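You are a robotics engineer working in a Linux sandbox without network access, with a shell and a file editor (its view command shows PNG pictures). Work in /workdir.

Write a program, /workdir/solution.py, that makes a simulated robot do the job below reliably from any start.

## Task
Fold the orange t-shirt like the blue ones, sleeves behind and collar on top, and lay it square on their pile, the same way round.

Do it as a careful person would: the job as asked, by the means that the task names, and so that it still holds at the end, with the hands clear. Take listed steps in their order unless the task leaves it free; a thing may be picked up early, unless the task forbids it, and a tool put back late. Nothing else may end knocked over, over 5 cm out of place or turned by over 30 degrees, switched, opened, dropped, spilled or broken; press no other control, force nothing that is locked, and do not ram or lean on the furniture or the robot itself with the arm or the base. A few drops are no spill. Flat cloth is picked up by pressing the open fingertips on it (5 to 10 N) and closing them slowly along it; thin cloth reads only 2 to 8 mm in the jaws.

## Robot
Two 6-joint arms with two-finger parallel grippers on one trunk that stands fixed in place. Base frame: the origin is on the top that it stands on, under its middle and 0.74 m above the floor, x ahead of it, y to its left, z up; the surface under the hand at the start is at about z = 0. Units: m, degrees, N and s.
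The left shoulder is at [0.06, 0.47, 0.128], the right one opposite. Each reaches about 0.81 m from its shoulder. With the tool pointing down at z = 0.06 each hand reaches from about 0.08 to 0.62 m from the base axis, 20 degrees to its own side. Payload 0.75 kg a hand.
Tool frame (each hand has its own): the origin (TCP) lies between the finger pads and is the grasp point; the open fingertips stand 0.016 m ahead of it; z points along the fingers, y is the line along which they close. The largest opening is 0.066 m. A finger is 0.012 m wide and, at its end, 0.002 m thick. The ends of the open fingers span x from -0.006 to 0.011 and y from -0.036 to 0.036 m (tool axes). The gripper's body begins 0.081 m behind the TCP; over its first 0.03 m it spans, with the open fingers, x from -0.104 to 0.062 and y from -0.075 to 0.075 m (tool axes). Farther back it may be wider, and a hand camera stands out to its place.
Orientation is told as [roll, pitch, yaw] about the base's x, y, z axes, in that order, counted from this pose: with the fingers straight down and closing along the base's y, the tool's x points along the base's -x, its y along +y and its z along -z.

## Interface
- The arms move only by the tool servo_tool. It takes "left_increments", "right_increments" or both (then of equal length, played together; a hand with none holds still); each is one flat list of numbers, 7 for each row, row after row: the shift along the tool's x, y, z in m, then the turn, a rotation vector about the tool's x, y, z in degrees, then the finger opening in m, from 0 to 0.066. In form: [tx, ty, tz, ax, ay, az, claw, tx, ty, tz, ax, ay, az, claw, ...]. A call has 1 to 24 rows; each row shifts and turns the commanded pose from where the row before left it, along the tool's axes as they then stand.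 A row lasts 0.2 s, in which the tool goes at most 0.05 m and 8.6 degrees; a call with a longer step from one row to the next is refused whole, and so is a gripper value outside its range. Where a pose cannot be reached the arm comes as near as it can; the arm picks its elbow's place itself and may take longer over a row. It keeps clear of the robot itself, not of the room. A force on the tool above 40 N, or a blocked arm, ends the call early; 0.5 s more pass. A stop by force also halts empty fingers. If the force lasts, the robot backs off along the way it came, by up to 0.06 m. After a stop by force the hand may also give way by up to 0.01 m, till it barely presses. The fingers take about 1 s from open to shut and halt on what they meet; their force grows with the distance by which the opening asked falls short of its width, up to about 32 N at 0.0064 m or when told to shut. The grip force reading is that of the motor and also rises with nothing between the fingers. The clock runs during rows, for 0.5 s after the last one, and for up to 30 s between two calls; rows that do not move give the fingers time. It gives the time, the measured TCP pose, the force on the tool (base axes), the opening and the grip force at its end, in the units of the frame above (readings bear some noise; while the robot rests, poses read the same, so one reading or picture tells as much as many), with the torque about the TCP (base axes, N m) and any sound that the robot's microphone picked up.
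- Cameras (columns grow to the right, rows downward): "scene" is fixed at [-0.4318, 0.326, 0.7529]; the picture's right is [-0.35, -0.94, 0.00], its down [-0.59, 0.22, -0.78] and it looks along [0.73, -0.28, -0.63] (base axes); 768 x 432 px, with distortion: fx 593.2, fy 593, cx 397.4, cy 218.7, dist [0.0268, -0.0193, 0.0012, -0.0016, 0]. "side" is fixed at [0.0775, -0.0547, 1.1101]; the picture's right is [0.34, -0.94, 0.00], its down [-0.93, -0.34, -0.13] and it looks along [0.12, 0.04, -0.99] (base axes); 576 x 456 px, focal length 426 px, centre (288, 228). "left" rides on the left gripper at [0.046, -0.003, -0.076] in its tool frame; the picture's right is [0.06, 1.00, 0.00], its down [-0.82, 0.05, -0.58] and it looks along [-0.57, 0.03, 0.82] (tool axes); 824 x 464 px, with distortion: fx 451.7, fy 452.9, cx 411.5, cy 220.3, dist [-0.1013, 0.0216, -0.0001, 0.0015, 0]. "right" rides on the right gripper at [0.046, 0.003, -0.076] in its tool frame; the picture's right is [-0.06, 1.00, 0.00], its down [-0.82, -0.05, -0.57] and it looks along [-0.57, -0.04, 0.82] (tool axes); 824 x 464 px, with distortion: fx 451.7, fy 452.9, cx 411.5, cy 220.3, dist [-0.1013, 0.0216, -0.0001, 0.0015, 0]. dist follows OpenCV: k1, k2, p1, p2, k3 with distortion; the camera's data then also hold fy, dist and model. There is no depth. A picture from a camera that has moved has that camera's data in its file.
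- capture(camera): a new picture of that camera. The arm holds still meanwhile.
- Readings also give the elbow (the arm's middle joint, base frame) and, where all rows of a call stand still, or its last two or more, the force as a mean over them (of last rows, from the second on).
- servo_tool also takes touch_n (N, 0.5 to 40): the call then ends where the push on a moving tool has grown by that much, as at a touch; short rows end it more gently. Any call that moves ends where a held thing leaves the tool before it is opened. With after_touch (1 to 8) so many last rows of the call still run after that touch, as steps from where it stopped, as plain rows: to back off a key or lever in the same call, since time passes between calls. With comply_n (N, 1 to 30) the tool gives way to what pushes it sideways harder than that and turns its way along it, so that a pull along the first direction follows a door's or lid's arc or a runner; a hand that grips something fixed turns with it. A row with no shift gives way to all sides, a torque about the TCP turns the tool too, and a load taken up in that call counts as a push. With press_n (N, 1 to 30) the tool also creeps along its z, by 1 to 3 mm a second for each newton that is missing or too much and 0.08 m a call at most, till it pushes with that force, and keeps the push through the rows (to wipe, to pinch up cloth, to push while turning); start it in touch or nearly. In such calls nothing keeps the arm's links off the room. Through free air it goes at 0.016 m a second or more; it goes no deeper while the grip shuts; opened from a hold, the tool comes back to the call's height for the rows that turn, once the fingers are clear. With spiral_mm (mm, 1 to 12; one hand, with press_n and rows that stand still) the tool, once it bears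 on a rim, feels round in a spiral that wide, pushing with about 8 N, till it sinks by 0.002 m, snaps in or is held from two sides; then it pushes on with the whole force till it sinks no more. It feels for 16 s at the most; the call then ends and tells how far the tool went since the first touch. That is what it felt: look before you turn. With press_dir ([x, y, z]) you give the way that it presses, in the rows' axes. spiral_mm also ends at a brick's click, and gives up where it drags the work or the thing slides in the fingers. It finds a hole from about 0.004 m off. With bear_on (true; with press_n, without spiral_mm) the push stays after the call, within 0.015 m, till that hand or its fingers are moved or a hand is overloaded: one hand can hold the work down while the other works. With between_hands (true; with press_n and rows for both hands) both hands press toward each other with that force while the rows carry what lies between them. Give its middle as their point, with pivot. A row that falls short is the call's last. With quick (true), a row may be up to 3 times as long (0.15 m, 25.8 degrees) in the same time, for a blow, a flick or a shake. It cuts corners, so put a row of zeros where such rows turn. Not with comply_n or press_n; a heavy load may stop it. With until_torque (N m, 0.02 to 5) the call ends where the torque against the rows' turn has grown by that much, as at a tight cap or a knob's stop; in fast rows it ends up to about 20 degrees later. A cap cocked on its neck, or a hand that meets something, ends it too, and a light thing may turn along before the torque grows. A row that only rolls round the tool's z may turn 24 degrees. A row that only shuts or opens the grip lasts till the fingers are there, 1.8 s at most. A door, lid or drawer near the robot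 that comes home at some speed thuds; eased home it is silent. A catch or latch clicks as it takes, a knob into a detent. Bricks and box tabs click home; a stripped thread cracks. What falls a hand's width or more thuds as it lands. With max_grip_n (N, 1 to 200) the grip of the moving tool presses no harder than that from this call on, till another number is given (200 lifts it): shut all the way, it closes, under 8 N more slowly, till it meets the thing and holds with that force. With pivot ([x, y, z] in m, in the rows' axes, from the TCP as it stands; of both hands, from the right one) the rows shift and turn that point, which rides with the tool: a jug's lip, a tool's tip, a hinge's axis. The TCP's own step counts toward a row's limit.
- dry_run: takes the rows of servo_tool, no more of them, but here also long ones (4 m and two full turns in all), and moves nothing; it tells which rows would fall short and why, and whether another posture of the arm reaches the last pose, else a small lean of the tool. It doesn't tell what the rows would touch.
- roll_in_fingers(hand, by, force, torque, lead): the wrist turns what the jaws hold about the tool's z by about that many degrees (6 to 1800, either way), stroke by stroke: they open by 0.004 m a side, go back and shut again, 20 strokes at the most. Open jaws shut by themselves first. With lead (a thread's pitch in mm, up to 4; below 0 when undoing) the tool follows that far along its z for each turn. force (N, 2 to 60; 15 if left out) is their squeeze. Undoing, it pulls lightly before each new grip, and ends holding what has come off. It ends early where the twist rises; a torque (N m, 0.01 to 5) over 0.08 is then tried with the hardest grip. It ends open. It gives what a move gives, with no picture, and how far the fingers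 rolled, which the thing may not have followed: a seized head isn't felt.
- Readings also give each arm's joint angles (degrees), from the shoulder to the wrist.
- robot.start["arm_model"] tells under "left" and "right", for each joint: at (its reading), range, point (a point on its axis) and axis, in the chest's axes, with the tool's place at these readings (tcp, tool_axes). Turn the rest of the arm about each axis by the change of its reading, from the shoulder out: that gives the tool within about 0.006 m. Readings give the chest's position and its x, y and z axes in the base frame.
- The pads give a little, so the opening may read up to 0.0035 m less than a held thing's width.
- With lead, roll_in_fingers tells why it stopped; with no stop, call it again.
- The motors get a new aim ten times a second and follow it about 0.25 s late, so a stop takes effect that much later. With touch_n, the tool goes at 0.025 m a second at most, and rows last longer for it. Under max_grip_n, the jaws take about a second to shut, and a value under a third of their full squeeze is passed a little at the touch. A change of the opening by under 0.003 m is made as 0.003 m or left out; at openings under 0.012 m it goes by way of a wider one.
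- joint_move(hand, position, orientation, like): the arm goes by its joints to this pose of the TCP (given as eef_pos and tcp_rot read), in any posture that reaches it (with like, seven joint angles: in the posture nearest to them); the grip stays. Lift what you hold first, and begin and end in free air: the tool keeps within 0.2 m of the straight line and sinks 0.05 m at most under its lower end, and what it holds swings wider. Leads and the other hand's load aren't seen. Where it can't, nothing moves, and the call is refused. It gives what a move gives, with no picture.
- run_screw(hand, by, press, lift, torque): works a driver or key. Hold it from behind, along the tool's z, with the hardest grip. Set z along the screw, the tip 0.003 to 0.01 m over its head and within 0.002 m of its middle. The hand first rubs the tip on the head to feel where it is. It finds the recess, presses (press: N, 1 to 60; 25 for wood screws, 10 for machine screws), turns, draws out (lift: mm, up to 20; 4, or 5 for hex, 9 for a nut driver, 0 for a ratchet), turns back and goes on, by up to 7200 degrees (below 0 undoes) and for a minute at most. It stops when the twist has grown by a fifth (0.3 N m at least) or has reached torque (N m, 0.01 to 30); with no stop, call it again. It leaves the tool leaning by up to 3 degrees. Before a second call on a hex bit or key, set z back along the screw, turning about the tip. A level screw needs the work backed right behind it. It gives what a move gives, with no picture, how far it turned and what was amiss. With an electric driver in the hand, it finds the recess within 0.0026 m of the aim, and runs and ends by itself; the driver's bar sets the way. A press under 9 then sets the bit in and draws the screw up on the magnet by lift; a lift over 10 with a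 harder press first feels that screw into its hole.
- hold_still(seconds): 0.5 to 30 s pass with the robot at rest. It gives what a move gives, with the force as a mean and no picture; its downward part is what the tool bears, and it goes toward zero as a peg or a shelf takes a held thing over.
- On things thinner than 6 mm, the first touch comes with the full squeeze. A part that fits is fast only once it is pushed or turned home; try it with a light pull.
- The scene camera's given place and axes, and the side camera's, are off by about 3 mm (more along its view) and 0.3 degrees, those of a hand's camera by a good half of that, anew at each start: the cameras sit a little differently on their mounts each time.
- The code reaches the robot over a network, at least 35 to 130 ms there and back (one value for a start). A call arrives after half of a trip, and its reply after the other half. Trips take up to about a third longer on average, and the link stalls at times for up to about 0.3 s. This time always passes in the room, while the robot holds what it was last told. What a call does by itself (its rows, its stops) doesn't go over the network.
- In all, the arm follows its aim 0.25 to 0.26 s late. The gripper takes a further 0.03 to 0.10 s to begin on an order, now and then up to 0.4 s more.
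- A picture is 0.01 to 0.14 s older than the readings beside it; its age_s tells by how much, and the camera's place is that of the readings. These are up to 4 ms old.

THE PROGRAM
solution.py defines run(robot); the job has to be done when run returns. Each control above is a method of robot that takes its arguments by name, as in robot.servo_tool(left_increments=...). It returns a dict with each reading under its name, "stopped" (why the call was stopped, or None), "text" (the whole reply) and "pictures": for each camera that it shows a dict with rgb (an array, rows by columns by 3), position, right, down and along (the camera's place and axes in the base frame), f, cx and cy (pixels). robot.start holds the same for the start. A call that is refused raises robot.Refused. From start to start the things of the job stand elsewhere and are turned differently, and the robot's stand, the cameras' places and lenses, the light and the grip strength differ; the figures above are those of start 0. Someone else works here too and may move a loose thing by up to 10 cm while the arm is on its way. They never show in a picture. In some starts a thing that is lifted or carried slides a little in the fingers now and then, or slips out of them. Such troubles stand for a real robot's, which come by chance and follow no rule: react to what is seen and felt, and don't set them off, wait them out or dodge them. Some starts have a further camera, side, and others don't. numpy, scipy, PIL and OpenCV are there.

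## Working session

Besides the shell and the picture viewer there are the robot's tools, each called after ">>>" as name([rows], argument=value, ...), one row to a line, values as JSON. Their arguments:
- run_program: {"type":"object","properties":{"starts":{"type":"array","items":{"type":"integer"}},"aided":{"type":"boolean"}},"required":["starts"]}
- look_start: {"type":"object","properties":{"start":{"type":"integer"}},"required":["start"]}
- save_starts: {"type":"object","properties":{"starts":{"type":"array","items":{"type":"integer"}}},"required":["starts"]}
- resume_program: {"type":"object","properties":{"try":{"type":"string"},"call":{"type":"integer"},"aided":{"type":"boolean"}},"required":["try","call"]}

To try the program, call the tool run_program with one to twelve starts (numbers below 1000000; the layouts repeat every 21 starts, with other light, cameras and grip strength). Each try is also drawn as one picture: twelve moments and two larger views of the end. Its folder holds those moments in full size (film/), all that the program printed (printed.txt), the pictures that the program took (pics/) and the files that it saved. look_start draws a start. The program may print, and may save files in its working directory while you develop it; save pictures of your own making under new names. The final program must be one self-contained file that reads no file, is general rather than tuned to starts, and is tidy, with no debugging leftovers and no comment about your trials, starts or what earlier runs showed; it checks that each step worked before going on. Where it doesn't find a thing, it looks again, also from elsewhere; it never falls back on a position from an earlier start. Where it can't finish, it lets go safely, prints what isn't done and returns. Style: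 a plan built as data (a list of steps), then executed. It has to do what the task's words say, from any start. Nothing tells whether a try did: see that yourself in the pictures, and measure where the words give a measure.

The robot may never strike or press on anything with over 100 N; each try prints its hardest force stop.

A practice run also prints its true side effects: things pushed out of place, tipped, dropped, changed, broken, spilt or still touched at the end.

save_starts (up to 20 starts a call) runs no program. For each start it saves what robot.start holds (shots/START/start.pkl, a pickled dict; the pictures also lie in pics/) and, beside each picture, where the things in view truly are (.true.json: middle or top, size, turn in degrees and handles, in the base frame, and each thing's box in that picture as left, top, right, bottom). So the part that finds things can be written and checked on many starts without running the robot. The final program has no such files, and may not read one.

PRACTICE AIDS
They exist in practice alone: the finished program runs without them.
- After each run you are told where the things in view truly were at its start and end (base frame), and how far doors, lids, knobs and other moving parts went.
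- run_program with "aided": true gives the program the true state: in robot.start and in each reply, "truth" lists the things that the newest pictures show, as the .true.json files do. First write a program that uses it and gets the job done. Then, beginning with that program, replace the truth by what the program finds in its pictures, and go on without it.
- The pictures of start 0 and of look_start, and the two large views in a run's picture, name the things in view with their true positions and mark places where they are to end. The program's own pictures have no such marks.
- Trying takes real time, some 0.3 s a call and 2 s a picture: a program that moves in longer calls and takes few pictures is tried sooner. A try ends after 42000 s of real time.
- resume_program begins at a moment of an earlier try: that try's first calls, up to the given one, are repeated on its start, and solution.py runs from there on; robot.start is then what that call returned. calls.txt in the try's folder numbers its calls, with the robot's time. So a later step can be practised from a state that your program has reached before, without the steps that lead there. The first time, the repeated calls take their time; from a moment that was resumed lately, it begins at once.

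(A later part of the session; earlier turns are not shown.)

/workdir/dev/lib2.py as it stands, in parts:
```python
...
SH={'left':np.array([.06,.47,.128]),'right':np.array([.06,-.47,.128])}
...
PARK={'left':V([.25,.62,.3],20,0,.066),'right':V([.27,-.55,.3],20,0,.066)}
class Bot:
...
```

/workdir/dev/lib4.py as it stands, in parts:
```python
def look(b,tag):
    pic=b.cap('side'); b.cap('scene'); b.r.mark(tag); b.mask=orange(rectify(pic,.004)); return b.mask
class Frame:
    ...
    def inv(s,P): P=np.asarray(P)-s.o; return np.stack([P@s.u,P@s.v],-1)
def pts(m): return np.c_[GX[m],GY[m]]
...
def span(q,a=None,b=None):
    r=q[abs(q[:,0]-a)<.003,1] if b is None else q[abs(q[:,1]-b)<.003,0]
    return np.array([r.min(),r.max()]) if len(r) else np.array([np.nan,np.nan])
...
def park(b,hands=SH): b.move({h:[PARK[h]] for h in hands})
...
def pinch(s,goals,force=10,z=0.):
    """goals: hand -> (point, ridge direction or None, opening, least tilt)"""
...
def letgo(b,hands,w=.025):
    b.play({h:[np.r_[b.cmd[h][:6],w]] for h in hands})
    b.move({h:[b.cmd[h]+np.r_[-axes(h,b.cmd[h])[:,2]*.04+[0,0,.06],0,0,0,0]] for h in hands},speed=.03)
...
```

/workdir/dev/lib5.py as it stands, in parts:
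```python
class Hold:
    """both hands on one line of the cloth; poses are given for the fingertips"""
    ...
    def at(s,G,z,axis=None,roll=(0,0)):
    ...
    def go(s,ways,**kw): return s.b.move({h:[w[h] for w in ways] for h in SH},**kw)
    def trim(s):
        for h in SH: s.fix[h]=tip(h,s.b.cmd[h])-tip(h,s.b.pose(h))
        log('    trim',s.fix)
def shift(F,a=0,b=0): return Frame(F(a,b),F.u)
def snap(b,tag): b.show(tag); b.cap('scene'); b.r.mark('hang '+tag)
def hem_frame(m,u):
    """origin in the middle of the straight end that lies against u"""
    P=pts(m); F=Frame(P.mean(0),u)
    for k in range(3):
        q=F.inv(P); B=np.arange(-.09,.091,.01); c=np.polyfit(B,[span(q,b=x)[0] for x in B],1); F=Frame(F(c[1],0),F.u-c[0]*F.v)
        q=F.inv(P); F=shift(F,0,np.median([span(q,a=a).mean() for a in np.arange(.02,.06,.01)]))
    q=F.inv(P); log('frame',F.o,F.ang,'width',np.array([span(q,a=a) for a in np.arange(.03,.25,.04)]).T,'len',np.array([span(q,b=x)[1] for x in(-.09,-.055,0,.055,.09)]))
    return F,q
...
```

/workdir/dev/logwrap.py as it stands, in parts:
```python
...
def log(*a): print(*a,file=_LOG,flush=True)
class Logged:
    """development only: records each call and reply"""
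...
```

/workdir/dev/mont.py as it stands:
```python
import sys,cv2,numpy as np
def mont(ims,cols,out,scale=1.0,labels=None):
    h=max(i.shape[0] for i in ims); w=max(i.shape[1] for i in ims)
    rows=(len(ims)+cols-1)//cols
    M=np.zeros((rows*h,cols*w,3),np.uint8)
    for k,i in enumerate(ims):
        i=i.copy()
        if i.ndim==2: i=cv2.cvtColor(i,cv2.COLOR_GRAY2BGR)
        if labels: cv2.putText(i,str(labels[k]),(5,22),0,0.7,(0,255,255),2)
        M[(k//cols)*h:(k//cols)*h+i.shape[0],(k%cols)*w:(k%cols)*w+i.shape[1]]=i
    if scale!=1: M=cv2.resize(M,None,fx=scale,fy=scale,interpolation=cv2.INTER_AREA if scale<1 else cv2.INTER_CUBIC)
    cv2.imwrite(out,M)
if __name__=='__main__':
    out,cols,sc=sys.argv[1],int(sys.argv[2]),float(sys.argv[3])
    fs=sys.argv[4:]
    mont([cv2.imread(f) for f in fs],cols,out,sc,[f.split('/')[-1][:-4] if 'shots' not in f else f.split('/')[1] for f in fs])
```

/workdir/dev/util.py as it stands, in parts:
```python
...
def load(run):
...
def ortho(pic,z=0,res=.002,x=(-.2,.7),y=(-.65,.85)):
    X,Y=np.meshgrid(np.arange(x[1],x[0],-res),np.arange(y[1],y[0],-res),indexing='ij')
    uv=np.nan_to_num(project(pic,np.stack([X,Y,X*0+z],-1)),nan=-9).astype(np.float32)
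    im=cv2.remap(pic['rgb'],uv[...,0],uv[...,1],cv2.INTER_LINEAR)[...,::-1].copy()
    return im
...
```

View /workdir/view/a.png

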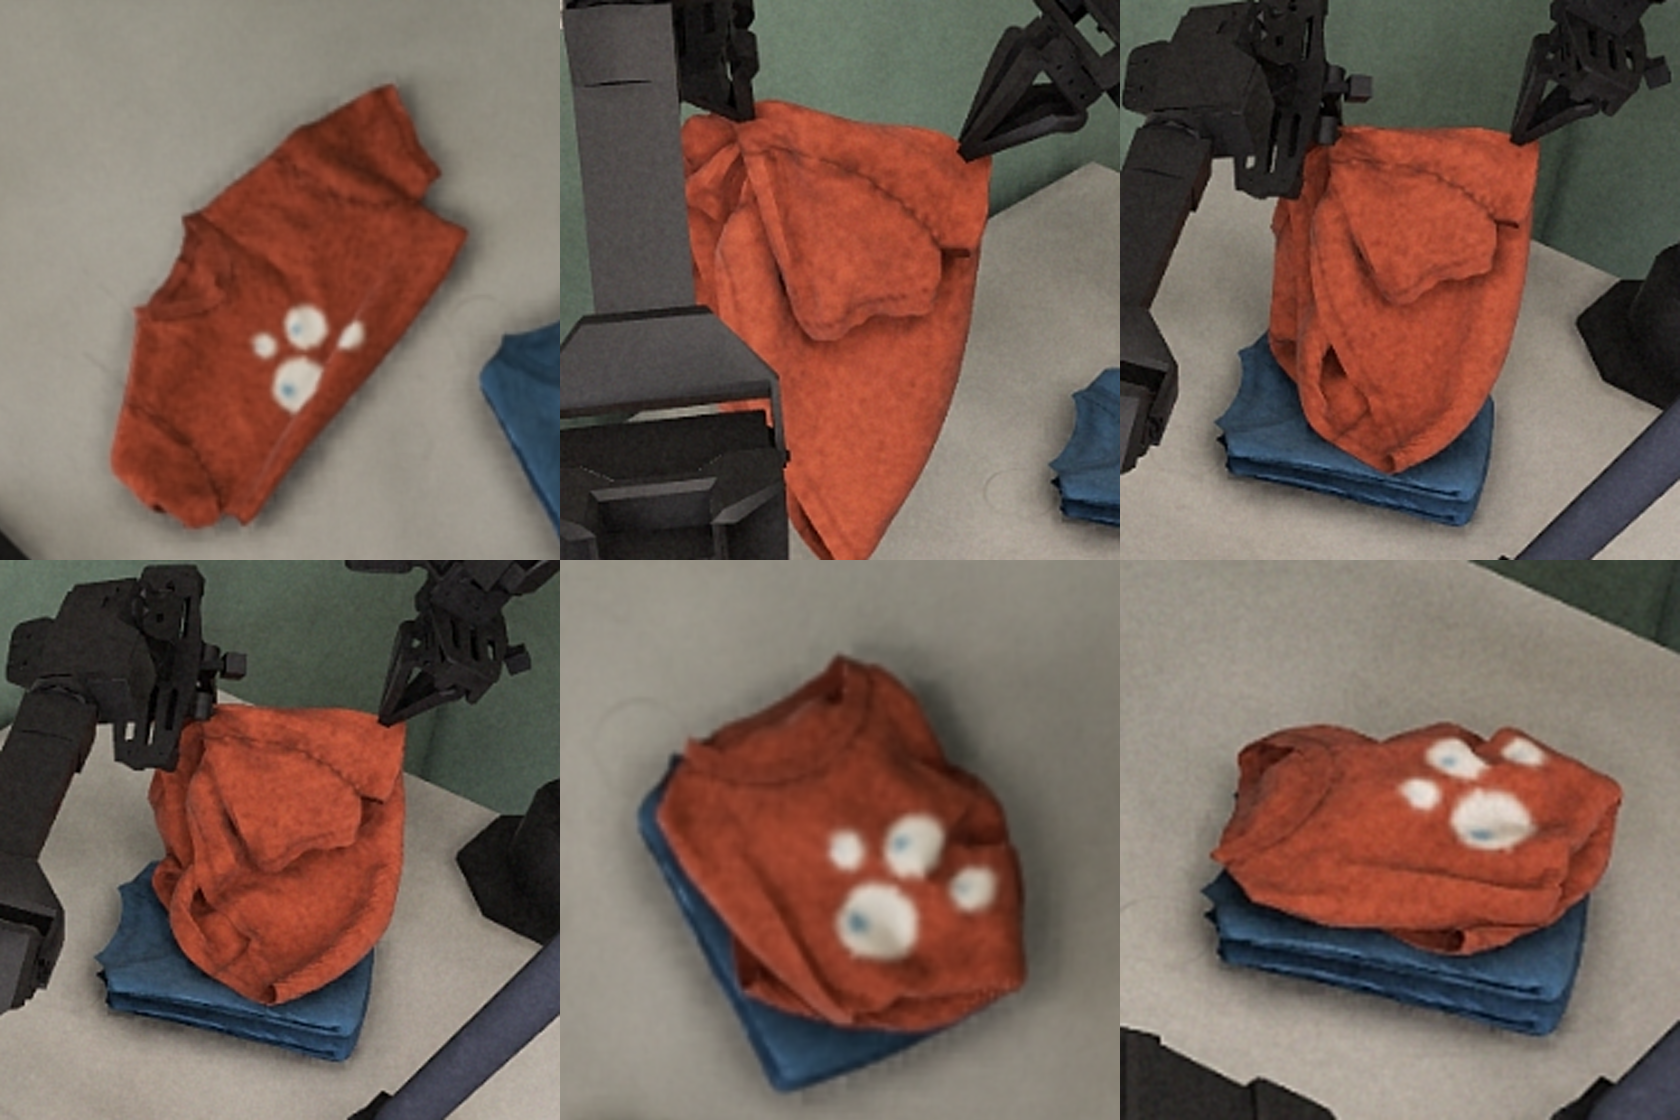

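```bash
cd /workdir
cat > dev/e16.py <<'E'
def ZH(robot,b,m):
    F,q=hem_frame(m,(1,0)); W=.097; nk=np.mean([span(q,b=x)[1] for x in(-.055,.055)]); c=span(q,a=nk-.17).mean()
    pinch(b,{'left':(F(span(q,b=c-W)[1]-.018,c-W),F.u,.034,0),'right':(F(.018,-W),F.u,.034,0)})
    H=Hold(b,F); H.extra=.378-H.D; log('D',H.D); T=Frame((.345,.175),3)
    s=W+.25-.018; edge=W+.15-.018; b0=.044-(s-edge)-.02
    H.go([H.at(shift(H.F,0,.03),.2),H.at(shift(T,0,b0),s+.04)],wait=2); H.trim(); snap(b,'side')
    H.go([H.at(shift(T,0,b0+.005),s),H.at(shift(T,0,.058),edge)],speed=.025); snap(b,'edge')
    H.go([H.at(shift(T,0,.082),edge-.05),H.at(shift(T,0,.05),edge-.1),H.at(shift(T,0,-.045),.06,T.u,(15,25)),H.at(shift(T,0,-.08),.016,T.u,(25,40))],speed=.025); snap(b,'laid')
    letgo(b,SH,.02); park(b); m=look(b,'strip')
    F,q=hem_frame(m,T.u); L=np.mean([span(q,b=x)[1] for x in(-.055,.055)]); low=L-.225; e=span(q,a=low); log('L',L)
    pinch(b,{'left':(F(low,e[1]-.022),F.v,.034,0),'right':(F(low,e[0]+.022),F.v,.034,0)})
    H=Hold(b,F,.012); G=H.F
    H.go([H.at(shift(G,.05),.07),H.at(shift(G,.09),.125)],speed=.03); snap(b,'tent')
    H.go([H.at(shift(G,.02),.10),H.at(shift(G,-.08),.06,G.v,(-15,-15)),H.at(shift(G,-.17),.035,G.v,(-30,-30)),H.at(shift(G,-.185),.022,G.v,(-30,-30))],speed=.03); snap(b,'half laid')
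    letgo(b,SH,.02); park(b); m=look(b,'package')
    F,q=hem_frame(m,G.u); L=np.mean([span(q,b=x)[1] for x in(-.055,.055)]); a=L-.055; e=span(q,a=a); log('L',L,e)
    pinch(b,{'left':(F(a,e[1]-.026),None,.04,10),'right':(F(a,e[0]+.026),None,.04,35)},force=12)
    H=Hold(b,F,.01); P=Frame(robot.pile['centre'],robot.pile['yaw']+90); h=a-.012
    H.go([H.at(shift(H.F,-.07),.1),H.at(shift(H.F,-.13),h+.085)],speed=.03,wait=1); snap(b,'package')
    H.go([H.at(shift(P,-.125),h+.075)],speed=.035,wait=2); H.trim(); snap(b,'over')
    H.go([H.at(shift(P,-.12),h+.042),H.at(shift(P,-.115+h*.7),.042+h*.3+.025),H.at(shift(P,-.112+a),.042+.022)],speed=.025); snap(b,'end')
    letgo(b,SH,.022); park(b); look(b,'done')
def HZ(robot,b,m):
    F,q=hem_frame(m,(1,0)); low=.188; e=span(q,a=low); G=Frame((.228,.088),45)
    pinch(b,{'left':(F(low,e[1]-.018),F.v,.034,0),'right':(F(low,e[0]+.018),F.v,.034,0)})
    H=Hold(b,F,.02)
    H.go([H.at(H.F,.12),H.at(shift(G,.245),.25)],wait=1)
    H.go([H.at(shift(G,.24),.225),H.at(shift(G,.06),.06,G.v,(-15,-20)),H.at(shift(G,.01),.016,G.v,(-25,-40))],speed=.035)
    letgo(b,SH,.02); park(b); m=look(b,'half')
    F,q=hem_frame(m,G.u); L=span(q,b=.06)[1]; W=.093; a0,a1=.022,L-.055; log('L',L)
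    pinch(b,{'left':(F(a1,W),F.u,.036,-12),'right':(F(a0,W),F.u,.036,22)})
    H=Hold(b,F,.015); T=shift(Frame(robot.pile['centre'],robot.pile['yaw']+90),(a0+a1)/2-L/2); top=.042; edge=W+.15-.018
    H.go([H.at(shift(H.F,0,-.06),.2),H.at(shift(T,0,.16),top+edge+.09)],wait=1); H.trim(); snap(b,'side')
    H.go([H.at(shift(T,0,.07),top+edge+.01),H.at(shift(T,0,.02),top+edge-.03),H.at(shift(T,0,-.095),top+edge-.035)],speed=.025); snap(b,'edge')
    H.go([H.at(shift(T,0,-.095),top+edge-.065),H.at(shift(T,0,-.05),top+edge-.11),H.at(shift(T,0,.05),top+.06,T.u,(-35,-5)),H.at(shift(T,0,.082),top+.022,T.u,(-45,-10))],speed=.025); snap(b,'laid')
    letgo(b,SH,.02); park(b); look(b,'done')
def run(robot):
    robot=Logged(robot); robot.pile={'centre':[.232,-.139,.03],'yaw':-62.}; b=Bot(robot); b.cmd={h:PARK[h].copy() for h in SH}
    m=look(b,'begin')
    (HZ if int(_os.getcwd().split('/')[-1][:3])%2 else ZH)(robot,b,m)
E
sed -i 's#os.makedirs(./tmp/999_start0.,exist_ok=True)#D="/tmp/%s_start0"%(sys.argv[3] if len(sys.argv)>3 else "999"); os.makedirs(D,exist_ok=True)#; s#os.chdir(./tmp/999_start0.)#os.chdir(D)#' dev/fake.py
cat dev/logwrap.py dev/lib2.py dev/lib4.py dev/lib5.py dev/e16.py > solution.py && python3 dev/fake.py runs/007_start7 81 998;  python3 dev/fake.py runs/007_start7 81 999; cut -c1-130 /tmp/998_start0/log.txt | grep -E "^    [a-z ]* t=|short" | grep -v lifted | cut -c1-80
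```

```text
    shut t=145.0 left [0.532 0.02  0.012] [23. 20. 40.] err mm [ 5.1 -1.8 12.5] 
    shut t=145.0 right [0.224 0.033 0.013] [  0.  -0. -74.] err mm [-1.1  2.   2
    side t=148.6 left [0.526 0.105 0.393] [49. 19. 37.] err mm [-1.3  0.5 12. ] 
    side t=148.6 right [0.156 0.086 0.383] [ 43.  -0. -79.] err mm [-4.1 -0.3  2
    edge t=151.1 left [0.527 0.234 0.243] [27. 14. 26.] err mm [ 0.7 -0.4 11.2] 
    edge t=151.1 right [0.154 0.219 0.24 ] [ 53.  -0. -81.] err mm [-3.3  0.5  3
    laid t=154.2 left [0.539 0.088 0.03 ] [10. 37. 31.] err mm [ 4.6 -1.7 12.2] 
    laid t=154.2 right [0.166 0.085 0.028] [ 40.   8. -81.] err mm [-1.4  1.8  2
    shut t=167.3 left [0.339 0.251 0.013] [  1.   0. -52.] err mm [ 4.3 -2.5  8.
    shut t=167.3 right [ 0.337 -0.     0.013] [ 1. -0. 31.] err mm [-1.1  2.2  3
    tent t=169.7 left [0.43  0.256 0.15 ] [  1.   0. -60.] err mm [ 2.1 -1.3  9.
    tent t=169.7 right [ 0.423 -0.007  0.145] [12. -0. 39.] err mm [-2.1  1.7  3
    half laid t=172.6 left [0.149 0.255 0.041] [ 14.  28. -28.] err mm [ 3.8 -3.
    half laid t=172.6 right [ 0.143 -0.005  0.038] [  7. -30.  13.] err mm [-1.2
    shut t=185.7 left [0.519 0.284 0.013] [11.  0.  0.] err mm [ 4.2 -1.9 10.7] 
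    shut t=185.7 right [ 0.502 -0.085  0.011] [36. -0. -0.] err mm [-0.9  2.6  4
    package t=190.1 left [0.387 0.289 0.414] [11.  1.  7.] err mm [-2.3  0.1  8.
    package t=190.1 right [ 0.367 -0.089  0.406] [35. -6. -8.] err mm [-3.9  0. 
    over t=194.0 left [ 0.038 -0.023  0.398] [30. 11. 98.] err mm [-1.  -1.2  4.
    over t=194.0 right [ 0.198 -0.373  0.393] [31. 18. 28.] err mm [-3.2 -0.3 -0
    end t=198.5 left [0.334 0.124 0.084] [ 6.  9. 57.] err mm [ 3.6 -2.1  8.7] F
    end t=198.5 right [ 0.494 -0.216  0.082] [29. 21. 33.] err mm [-1.1  2.2  3.
```

```bash
cd /workdir && sed -i "s/pinch(b,{'left':(F(low,e\[1\]-.022),F.v,.034,0),'right':(F(low,e\[0\]+.022),F.v,.034,0)})/pinch(b,{'left':(F(low,e[1]-.022),-F.v,.034,30),'right':(F(low,e[0]+.022),F.v,.034,33)})/; s/None,.04,10),'right':(F(a,e\[0\]+.026),None,.04,35)/None,.04,15),'right':(F(a,e[0]+.026),None,.04,42)/" dev/e16.py && cat dev/logwrap.py dev/lib2.py dev/lib4.py dev/lib5.py dev/e16.py > solution.py && python3 dev/fake.py runs/007_start7 81 998; cut -c1-130 /tmp/998_start0/log.txt | grep -E "^    [a-z ]* t=|short" | grep -v lifted | cut -c1-80 | sed -n 9,14p
```

```text
    shut t=167.3 left [0.338 0.26  0.012] [ 20. -23. -48.] err mm [ 4.2 -2.5  8.
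    shut t=167.3 right [ 0.337 -0.009  0.012] [30. 16. 27.] err mm [-1.   2.2  3
    tent t=169.7 left [0.43  0.264 0.15 ] [ 17. -25. -56.] err mm [ 2.  -1.3  9.
    tent t=169.7 right [ 0.425 -0.014  0.144] [28. 19. 33.] err mm [-2.   1.7  3
    half laid t=172.6 left [0.15  0.263 0.04 ] [ 41.  12. -36.] err mm [ 3.8 -3.
    half laid t=172.6 right [ 0.143 -0.014  0.036] [ 41. -18.  27.] err mm [-1.2
```

>>> resume_program(try="007_start7", call=81, aided=true)

```text
start 7: the program ran to its end; ended at 223 s after 64 calls; force stops 0; side effects: none; picture: runs/016_start7/film.png
truly, at the start (base frame, m): orange t-shirt middle [0.158, 0.177, 0.028], its own corners (two of the hem, then the upper outer ends) [[0.121, 0.141, 0.002], [0.133, 0.201, 0.002], [0.092, 0.215, 0.01], [0.183, 0.112, 0.001]], the middle of its top edge [0.214, 0.205, 0.015], 20% lying open; shallow washing basket middle [0.48, 0.65, 0.03], turned -90.0 degrees; folded blue t-shirt middle [0.24, -0.138, 0.031], turned -64.0 degrees; folded blue t-shirt middle [0.237, -0.138, 0.01], turned -66.0 degrees
truly, at the end (base frame, m): orange t-shirt middle [0.222, -0.109, 0.048], its own corners (two of the hem, then the upper outer ends) [[0.058, -0.065, 0.002], [0.159, -0.093, 0.049], [0.265, -0.093, 0.046], [0.195, -0.071, 0.043]], the middle of its top edge [0.348, -0.047, 0.002], 38% lying open; shallow washing basket middle [0.48, 0.65, 0.03], turned -90.0 degrees
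```

>>> resume_program(try="007_start7", call=81, aided=true)

```text
start 7: the program ran to its end; ended at 189 s after 41 calls; force stops 0; side effects: none; picture: runs/017_start7/film.png
truly, at the start (base frame, m): orange t-shirt middle [0.158, 0.177, 0.028], its own corners (two of the hem, then the upper outer ends) [[0.121, 0.141, 0.002], [0.133, 0.201, 0.002], [0.092, 0.215, 0.01], [0.183, 0.112, 0.001]], the middle of its top edge [0.214, 0.205, 0.015], 20% lying open; shallow washing basket middle [0.48, 0.65, 0.03], turned -90.0 degrees; folded blue t-shirt middle [0.24, -0.138, 0.031], turned -64.0 degrees; folded blue t-shirt middle [0.237, -0.138, 0.01], turned -66.0 degrees
truly, at the end (base frame, m): orange t-shirt middle [0.213, -0.154, 0.057], its own corners (two of the hem, then the upper outer ends) [[0.303, -0.057, 0.043], [0.247, -0.108, 0.043], [0.19, -0.091, 0.043], [0.258, -0.181, 0.053]], the middle of its top edge [0.313, -0.101, 0.046], 24% lying open; shallow washing basket middle [0.48, 0.65, 0.03], turned -90.0 degrees
```

```bash
cd /workdir; cat > dev/film.py <<'E'
"""film.py out.png cols run... : close views of each mark"""
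import sys; sys.path.insert(0,'/workdir/dev')
from util import *
def om(rgb): f=rgb.astype(float); return (f[...,0]-f[...,1])/(f.sum(-1)+30)>.17
S=360
def near(rgb,w):
    ys,xs=np.nonzero(om(rgb))
    if not len(xs): return cv2.resize(rgb[...,::-1],(S,S))
    cx,cy=int(np.median(xs)),int(np.median(ys)); y0=min(max(cy-w,0),rgb.shape[0]-2*w); x0=min(max(cx-w,0),rgb.shape[1]-2*w)
    return cv2.resize(rgb[y0:y0+2*w,x0:x0+2*w,::-1],(S,S),interpolation=cv2.INTER_CUBIC)
def film(run,skip=('begin',)):
    last={}; out=[]
    for n,name,kw,d in load(run):
        if name!='mark': last.update(d.get('pictures') or {}); continue
        if kw in skip: continue
        if kw.startswith('hang'): out.append((kw,near(last['scene']['rgb'],140))); continue
        t=d.get('truth_now'); c=t['centre']; h=.17 if kw.startswith(('done','package')) else .29; res=2*h/S
        im=cv2.resize(ortho(last['side'],c[2],res,(c[0]-h,c[0]+h),(c[1]-h,c[1]+h)),(S,S))
        for p,col in zip(t['own_corners']+[t['neck']],[(255,0,0),(255,0,0),(0,200,0),(0,200,0),(255,0,255)]): cv2.circle(im,(int((c[1]+h-p[1])/res),int((c[0]+h-p[0])/res)),3,col,-1)
        out.append((kw,im))
        if kw.startswith(('done','package','strip')): out.append((kw,near(last['scene']['rgb'],95 if kw[0]!='s' else 140)))
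    return out
if __name__=='__main__':
    r=sum([film(x) for x in sys.argv[3:]],[]); mont([x[1] for x in r],int(sys.argv[2]),sys.argv[1],1,[x[0] for x in r])
E
python3 dev/film.py view/a.png 5 runs/016_start7 runs/017_start7; for r in 016 017; do cut -c1-190 runs/${r}_start7/log.txt | grep -vE "aim|offset|lifted|landed|^    (side|edge|laid|over|end|package|tent|half)"; done
```

```text
#2 t=138.3 real=2 begin hem [[0.185, 0.273, 0.007], [0.199, -0.011, 0.008]] slv [[0.499, -0.128, 0.009], [0.489, 0.362, 0.005]] neck [0.562, 0.116, 0.002] open 0.82
frame [0.191 0.129] -0.0806702210148518 width [[-0.143 -0.143 -0.153 -0.159 -0.161 -0.163]
 [ 0.143  0.143  0.145  0.147  0.147  0.201]] len [0.361 0.375 0.363 0.367 0.349]
    shut t=153.1 left [0.533 0.016 0.021] [23. 20. 39.] err mm [ 4.6 -0.8 11. ] F [-3.7, 4.6, 7.7] op 0.004 4.7
    shut t=153.1 right [0.21  0.044 0.022] [  0.  -1. -73.] err mm [ 6.1 -0.1  2. ] F [1.4, 3.5, 8.0] op 0.0019 33.5
D 0.32901584099152237
    trim {'left': array([0.001, 0.008, 0.017]), 'right': array([-0.004, -0.006,  0.021])}
#15 t=157.1 real=161 hang side hem [[0.194, 0.074, 0.083], [0.163, 0.09, 0.284]] slv [[0.499, 0.065, 0.212], [0.494, 0.129, 0.009]] neck [0.571, 0.092, 0.258] open 0.17
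#17 t=159.5 real=178 hang edge hem [[0.176, 0.165, 0.008], [0.156, 0.213, 0.168]] slv [[0.493, 0.204, 0.096], [0.484, 0.124, 0.007]] neck [0.559, 0.251, 0.144] open 0.27
#19 t=162.8 real=203 hang laid hem [[0.172, 0.143, 0.006], [0.153, 0.125, 0.005]] slv [[0.477, 0.224, 0.019], [0.474, 0.116, 0.001]] neck [0.559, 0.197, 0.002] open 0.5
#24 t=170.2 real=230 strip hem [[0.174, 0.143, 0.003], [0.157, 0.126, 0.002]] slv [[0.476, 0.225, 0.018], [0.475, 0.115, 0.001]] neck [0.56, 0.2, 0.002] open 0.5
frame [0.144 0.162] -3.851693445676188 width [[-0.086 -0.081 -0.075 -0.068 -0.061 -0.055]
 [ 0.085  0.095  0.104  0.113  0.119  0.124]] len [0.018 0.24  0.411 0.405 0.403]
L 0.3225498173142002
    shut t=185.5 left [0.255 0.23  0.021] [ 25. -19. -39.] err mm [ 7.5 -3.9 10.1] F [-4.0, 3.2, 19.4] op 0.0047 9.2
    shut t=185.5 right [0.234 0.115 0.028] [33.  6. 12.] err mm [ 4.   2.7 10.4] F [-1.5, -5.6, 9.6] op 0.005 8.2
#36 t=188.0 real=348 hang tent hem [[0.301, 0.154, 0.044], [0.302, 0.127, 0.037]] slv [[0.461, 0.227, 0.017], [0.455, 0.116, 0.001]] neck [0.543, 0.201, 0.002] open 0.3
  !! #37 servo_tool: right hand out of reach, approached as far as the arm can: row 10 (row 10: the arm would meet the robot's body; short by 0.013 m and 2.0 degrees)
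#38 t=190.7 real=371 hang half laid hem [[0.17, 0.169, 0.006], [0.17, 0.137, 0.004]] slv [[0.318, 0.254, 0.016], [0.319, 0.143, 0.001]] neck [0.404, 0.232, 0.002] open 0.37
  !! #41 servo_tool: right hand out of reach, approached as far as the arm can: row 1 (row 1: the arm would meet the robot's body; short by 0.019 m and 1.0 degrees)
#43 t=194.8 real=396 package hem [[0.171, 0.167, 0.005], [0.172, 0.135, 0.004]] slv [[0.319, 0.254, 0.016], [0.32, 0.143, 0.001]] neck [0.404, 0.232, 0.002] open 0.38
frame [0.099 0.184] 1.0799002517139251 width [[-0.095 -0.091 -0.074 -0.069 -0.064 -0.06 ]
 [ 0.095  0.098  0.104  0.107  0.112  0.114]] len [0.071 0.284 0.311 0.298 0.305]
L 0.29116990224692807 [-0.059  0.113]
    shut t=204.8 left [0.336 0.265 0.022] [17. -1.  1.] err mm [ 1.6 -9.5 12. ] F [0.6, -3.6, 16.1] op 0.0034 32.7
    shut t=204.8 right [0.33  0.166 0.033] [45.  1. -1.] err mm [-6.7 10.3 28.1] F [-3.7, -10.8, 9.2] op 0.0037 32.5
#55 t=208.9 real=545 hang package hem [[0.211, 0.282, 0.002], [0.193, 0.186, 0.005]] slv [[0.194, 0.227, 0.23], [0.224, 0.307, 0.176]] neck [0.261, 0.234, 0.28] open 0.15
    trim {'left': array([-0.007, -0.001, -0.003]), 'right': array([ 0.001,  0.003, -0.005])}
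#57 t=212.7 real=586 hang over hem [[0.074, -0.081, 0.002], [0.162, -0.091, 0.05]] slv [[0.115, -0.191, 0.221], [0.109, -0.115, 0.165]] neck [0.171, -0.16, 0.264] open 0.17
#59 t=216.6 real=638 hang end hem [[0.058, -0.065, 0.002], [0.16, -0.093, 0.049]] slv [[0.265, -0.094, 0.046], [0.195, -0.071, 0.043]] neck [0.347, -0.053, 0.001] open 0.37
#64 t=223.1 real=665 done hem [[0.058, -0.065, 0.002], [0.159, -0.093, 0.049]] slv [[0.265, -0.093, 0.046], [0.195, -0.071, 0.043]] neck [0.348, -0.047, 0.002] open 0.38
#2 t=138.3 real=3 begin hem [[0.185, 0.273, 0.007], [0.199, -0.011, 0.008]] slv [[0.499, -0.128, 0.009], [0.489, 0.362, 0.005]] neck [0.562, 0.116, 0.002] open 0.82
frame [0.191 0.129] -0.0806702210148518 width [[-0.143 -0.143 -0.153 -0.159 -0.161 -0.163]
 [ 0.143  0.143  0.145  0.147  0.147  0.201]] len [0.361 0.375 0.363 0.367 0.349]
    shut t=148.5 left [0.385 0.25  0.018] [  1.   1. -57.] err mm [4.7 1.7 6.6] F [0.5, -0.4, 7.5] op 0.0034 32.9
    shut t=148.5 right [0.385 0.002 0.02 ] [ 1. -1. 35.] err mm [ 7.7 -0.2  8. ] F [5.1, 6.2, 10.2] op 0.0034 33.0
#20 t=163.6 real=160 half hem [[0.27, 0.332, 0.006], [0.468, 0.091, 0.012]] slv [[0.494, 0.021, 0.005], [0.129, 0.304, 0.002]] neck [0.37, 0.242, 0.008] open 0.53
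frame [0.224 0.096] 44.309387010022185 width [[-0.169 -0.207 -0.23  -0.221 -0.129    nan]
 [ 0.153  0.22   0.202  0.163  0.143    nan]] len [0.201 0.214 0.205 0.213 0.2  ]
L 0.21309910828323583
    shut t=172.5 left [0.286 0.27  0.02 ] [  1. -11.  87.] err mm [5.9 0.3 7.1] F [1.5, -0.1, 12.2] op 0.0059 33.5
    shut t=172.5 right [0.171 0.187 0.031] [ 27. -17. -31.] err mm [ 0.7  6.4 15.8] F [-0.4, 4.3, 12.7] op 0.0028 33.4
    trim {'left': array([ 0.003, -0.   ,  0.007]), 'right': array([ 0.   , -0.005,  0.015])}
#32 t=176.3 real=268 hang side hem [[0.236, 0.051, 0.309], [0.2, 0.036, 0.092]] slv [[0.189, -0.028, 0.032], [0.16, 0.023, 0.205]] neck [0.247, 0.03, 0.276] open 0.11
#34 t=179.6 real=318 hang edge hem [[0.353, -0.195, 0.175], [0.247, -0.121, 0.051]] slv [[0.194, -0.092, 0.043], [0.251, -0.212, 0.089]] neck [0.354, -0.211, 0.152] open 0.2
#36 t=182.6 real=377 hang laid hem [[0.301, -0.056, 0.043], [0.247, -0.107, 0.043]] slv [[0.19, -0.09, 0.042], [0.259, -0.179, 0.055]] neck [0.312, -0.097, 0.048] open 0.23
#41 t=188.8 real=419 done hem [[0.303, -0.057, 0.043], [0.247, -0.108, 0.043]] slv [[0.19, -0.091, 0.043], [0.258, -0.181, 0.053]] neck [0.313, -0.101, 0.046] open 0.24
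```

View /workdir/view/a.png

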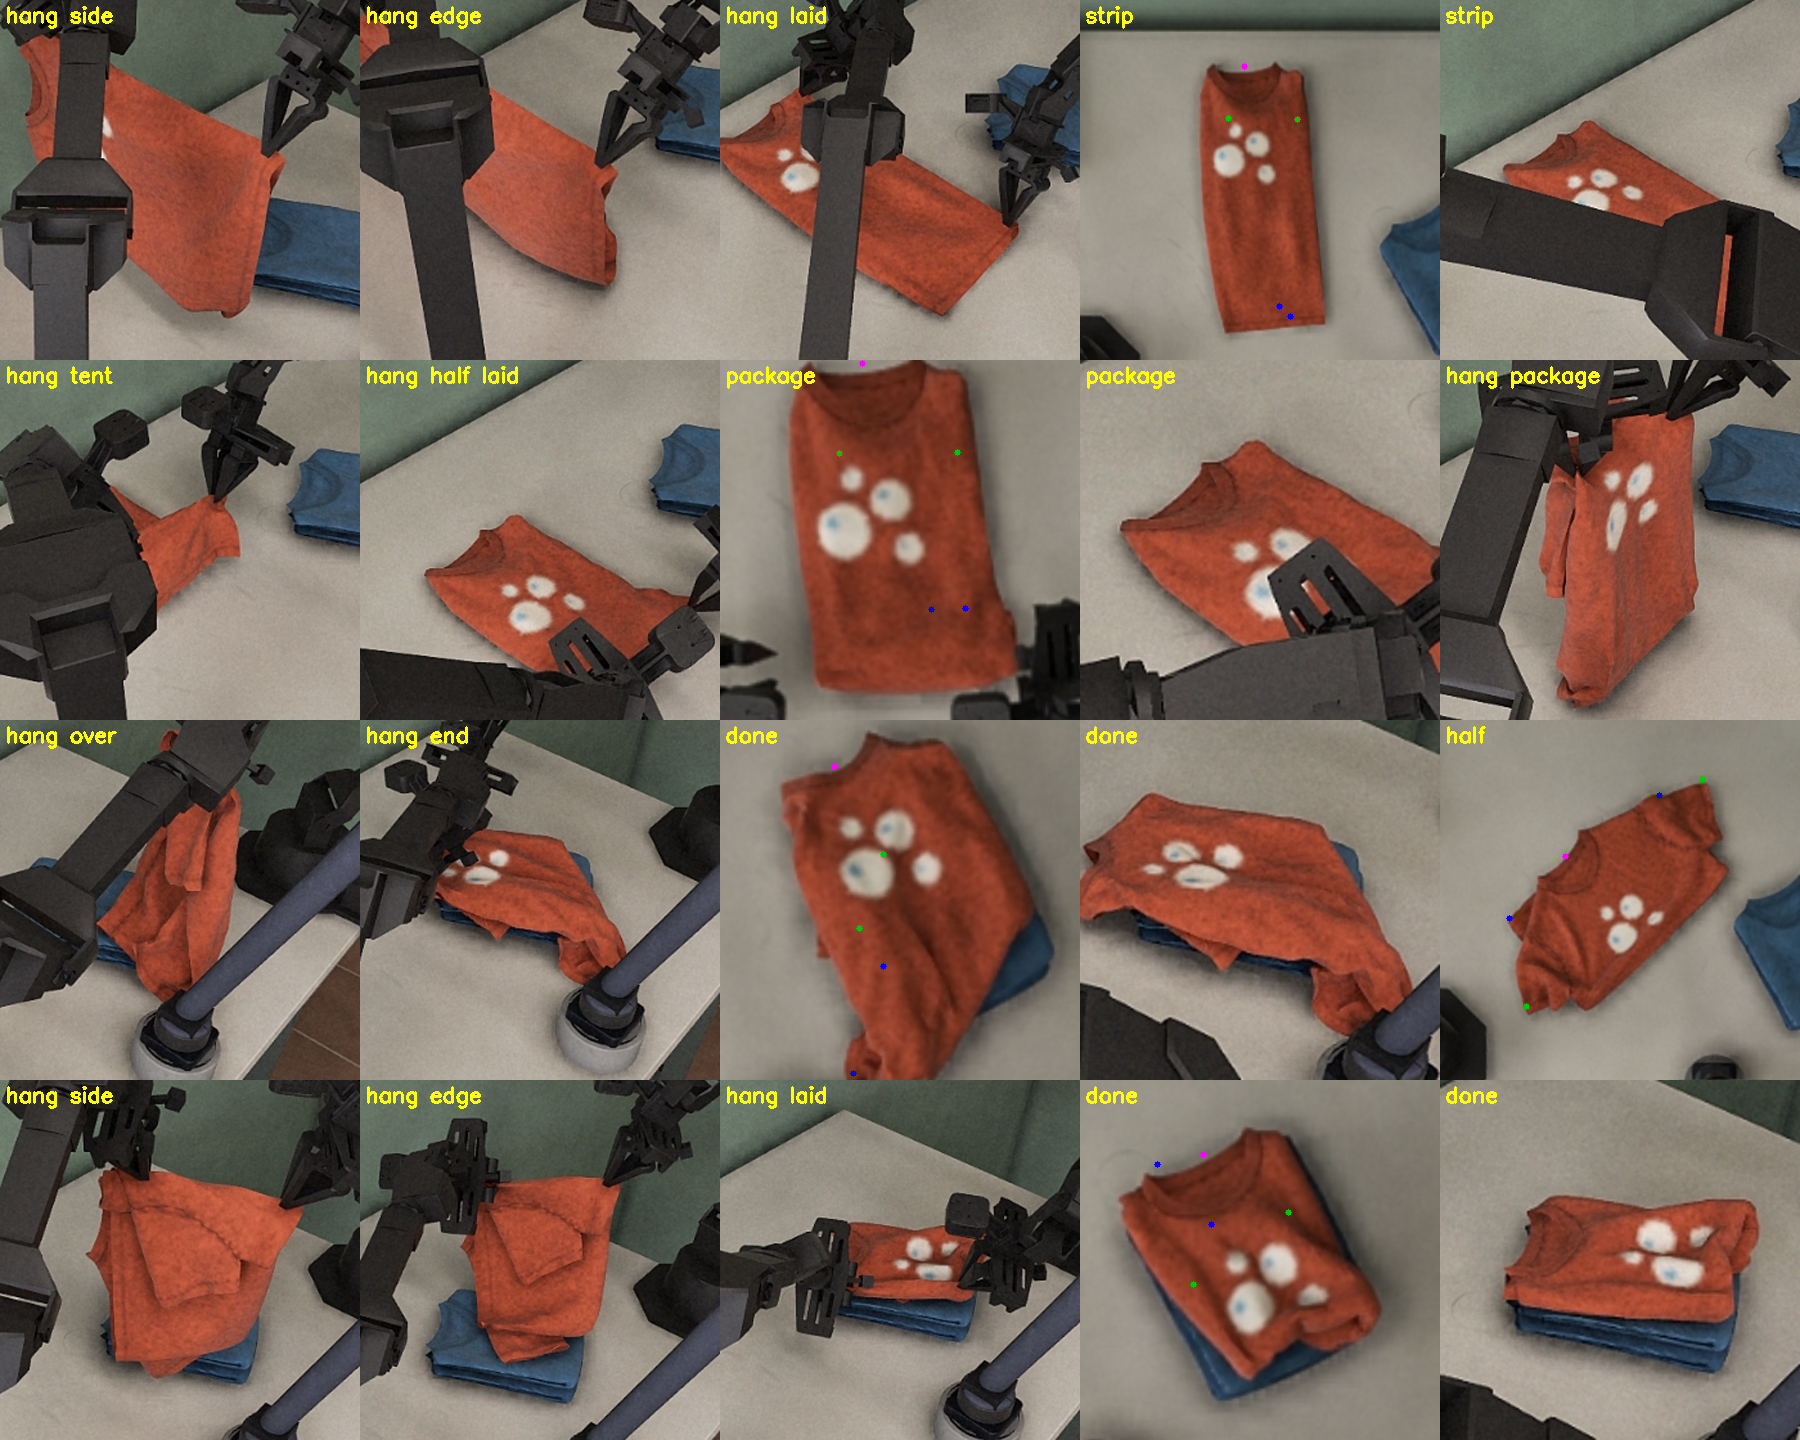

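```bash
cd /workdir
cat >> dev/lib5.py <<'E'
def strip_frame(m,u):
    P=pts(m); F=Frame(P.mean(0),u)
    for k in range(2):
        q=F.inv(P); lo,hi=q[:,0].min(),q[:,0].max(); A=np.linspace(lo+.035,hi-.04,15); E=np.array([span(q,a=a) for a in A])
        c=np.polyfit(A,E.mean(1),1); F=Frame(F(0,c[1]),F.u+c[0]*F.v)
    q=F.inv(P); F=shift(F,np.median([span(q,b=x)[0] for x in(-.05,-.025,0,.025,.05)])); q=F.inv(P); L=q[:,0].max()
    log('strip',F.o,F.ang,'L %.3f'%L,E.T); return F,q,L
E
cat > dev/e18.py <<'E'
def strip(robot,b,m):
    F,q=hem_frame(m,(1,0)); W=.097; nk=np.mean([span(q,b=x)[1] for x in(-.055,.055)]); c=span(q,a=nk-.17).mean()
    pinch(b,{'left':(F(span(q,b=c-W)[1]-.018,c-W),F.u,.034,0),'right':(F(.018,-W),F.u,.034,0)})
    H=Hold(b,F); H.extra=.378-H.D; log('D',H.D); T=Frame((.345,.175),3)
    s=W+.25-.018; edge=W+.15-.018; b0=.044-(s-edge)-.02
    H.go([H.at(shift(H.F,0,.03),.2),H.at(shift(T,0,b0),s+.04)],wait=2); H.trim()
    H.go([H.at(shift(T,0,b0+.005),s),H.at(shift(T,0,.068),edge)],speed=.025)
    H.go([H.at(shift(T,0,.092),edge-.05),H.at(shift(T,0,.06),edge-.1),H.at(shift(T,0,-.045),.06,T.u,(15,25)),H.at(shift(T,0,-.08),.016,T.u,(25,40))],speed=.025)
    letgo(b,SH,.02); park(b); return look(b,'strip'),T
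def run(robot):
    robot=Logged(robot); robot.pile={'centre':[.232,-.139,.03],'yaw':-62.}; b=Bot(robot); b.cmd={h:PARK[h].copy() for h in SH}
    m,T=strip(robot,b,look(b,'begin'))
    F,q,L=strip_frame(m,T.u); low=L-.224; e=span(q,a=low)
    pinch(b,{'left':(F(low,e[1]-.02),-F.v,.034,30),'right':(F(low,e[0]+.02),F.v,.034,33)})
    H=Hold(b,F,.012); G=H.F; P=Frame(robot.pile['centre'],robot.pile['yaw']+90)
    if int(_os.getcwd().split('/')[-1][:3])%2:
        H.go([H.at(shift(G,.04),.1),H.at(shift(G,.08),.28)],speed=.04,wait=1); snap(b,'fold')
        H.go([H.at(shift(P,.14),.27)],wait=2); H.trim(); snap(b,'over')
        H.go([H.at(shift(P,.13),.245),H.at(shift(P,-.04),.11,P.v,(-15,-15)),H.at(shift(P,-.10),.042+.02,P.v,(-30,-30))],speed=.025); snap(b,'end')
        letgo(b,SH,.02); park(b); look(b,'done'); return
    H.go([H.at(shift(G,.05),.07),H.at(shift(G,.09),.125)],speed=.03); snap(b,'tent')
    H.go([H.at(shift(G,.02),.10),H.at(shift(G,-.08),.06,G.v,(-10,-10)),H.at(shift(G,-.17),.035,G.v,(-20,-20)),H.at(shift(G,-.185),.022,G.v,(-20,-20))],speed=.03); snap(b,'half laid')
    letgo(b,SH,.02); park(b); m=look(b,'package')
    F,q,L=strip_frame(m,G.u); a=L-.058; e=span(q,a=a)
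    pinch(b,{'left':(F(a,e[1]-.026),None,.04,15),'right':(F(a,e[0]+.026),None,.04,42)},force=12)
    H=Hold(b,F,.01); h=a-.012
    H.go([H.at(shift(H.F,-.07),.1),H.at(shift(H.F,-.13),h+.085)],speed=.03,wait=1); snap(b,'package')
    H.go([H.at(shift(P,-.125),h+.075)],speed=.035,wait=2); H.trim(); snap(b,'over')
    H.go([H.at(shift(P,-.12),h+.042),H.at(shift(P,-.115+h*.7),.042+h*.3+.025),H.at(shift(P,-.112+a),.042+.022)],speed=.025); snap(b,'end')
    letgo(b,SH,.022); park(b); look(b,'done')
E
cat dev/logwrap.py dev/lib2.py dev/lib4.py dev/lib5.py dev/e18.py > solution.py && python3 dev/fake.py runs/007_start7 81 998 && python3 dev/fake.py runs/007_start7 81 999; tail -1 /tmp/99[89]_start0/log.txt | cut -c1-100
```

```text
tail: option used in invalid context -- 1
```

>>> resume_program(try="007_start7", call=81, aided=true)

```text
start 7: the program ran to its end; ended at 220 s after 63 calls; force stops 0; side effects: child tee is still touched; picture: runs/018_start7/film.png
truly, at the start (base frame, m): orange t-shirt middle [0.158, 0.177, 0.028], its own corners (two of the hem, then the upper outer ends) [[0.121, 0.141, 0.002], [0.133, 0.201, 0.002], [0.092, 0.215, 0.01], [0.183, 0.112, 0.001]], the middle of its top edge [0.214, 0.205, 0.015], 20% lying open; shallow washing basket middle [0.48, 0.65, 0.03], turned -90.0 degrees; folded blue t-shirt middle [0.24, -0.138, 0.031], turned -64.0 degrees; folded blue t-shirt middle [0.237, -0.138, 0.01], turned -66.0 degrees
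truly, at the end (base frame, m): orange t-shirt middle [0.167, -0.111, 0.049], its own corners (two of the hem, then the upper outer ends) [[0.127, -0.002, 0.002], [0.119, -0.043, 0.002], [0.173, -0.159, 0.057], [0.105, -0.091, 0.049]], the middle of its top edge [0.306, -0.097, 0.047], 30% lying open; shallow washing basket middle [0.48, 0.65, 0.03], turned -90.0 degrees
```

>>> resume_program(try="007_start7", call=81, aided=true)

```text
start 7: the program ran to its end; ended at 201 s after 42 calls; force stops 0; side effects: none; picture: runs/019_start7/film.png
truly, at the start (base frame, m): orange t-shirt middle [0.158, 0.177, 0.028], its own corners (two of the hem, then the upper outer ends) [[0.121, 0.141, 0.002], [0.133, 0.201, 0.002], [0.092, 0.215, 0.01], [0.183, 0.112, 0.001]], the middle of its top edge [0.214, 0.205, 0.015], 20% lying open; shallow washing basket middle [0.48, 0.65, 0.03], turned -90.0 degrees; folded blue t-shirt middle [0.24, -0.138, 0.031], turned -64.0 degrees; folded blue t-shirt middle [0.237, -0.138, 0.01], turned -66.0 degrees
truly, at the end (base frame, m): orange t-shirt middle [0.251, -0.115, 0.053], its own corners (two of the hem, then the upper outer ends) [[0.273, -0.007, 0.002], [0.357, -0.17, 0.036], [0.307, -0.135, 0.052], [0.277, -0.004, 0.037]], the middle of its top edge [0.37, -0.089, 0.038], 36% lying open; shallow washing basket middle [0.48, 0.65, 0.03], turned -90.0 degrees
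```

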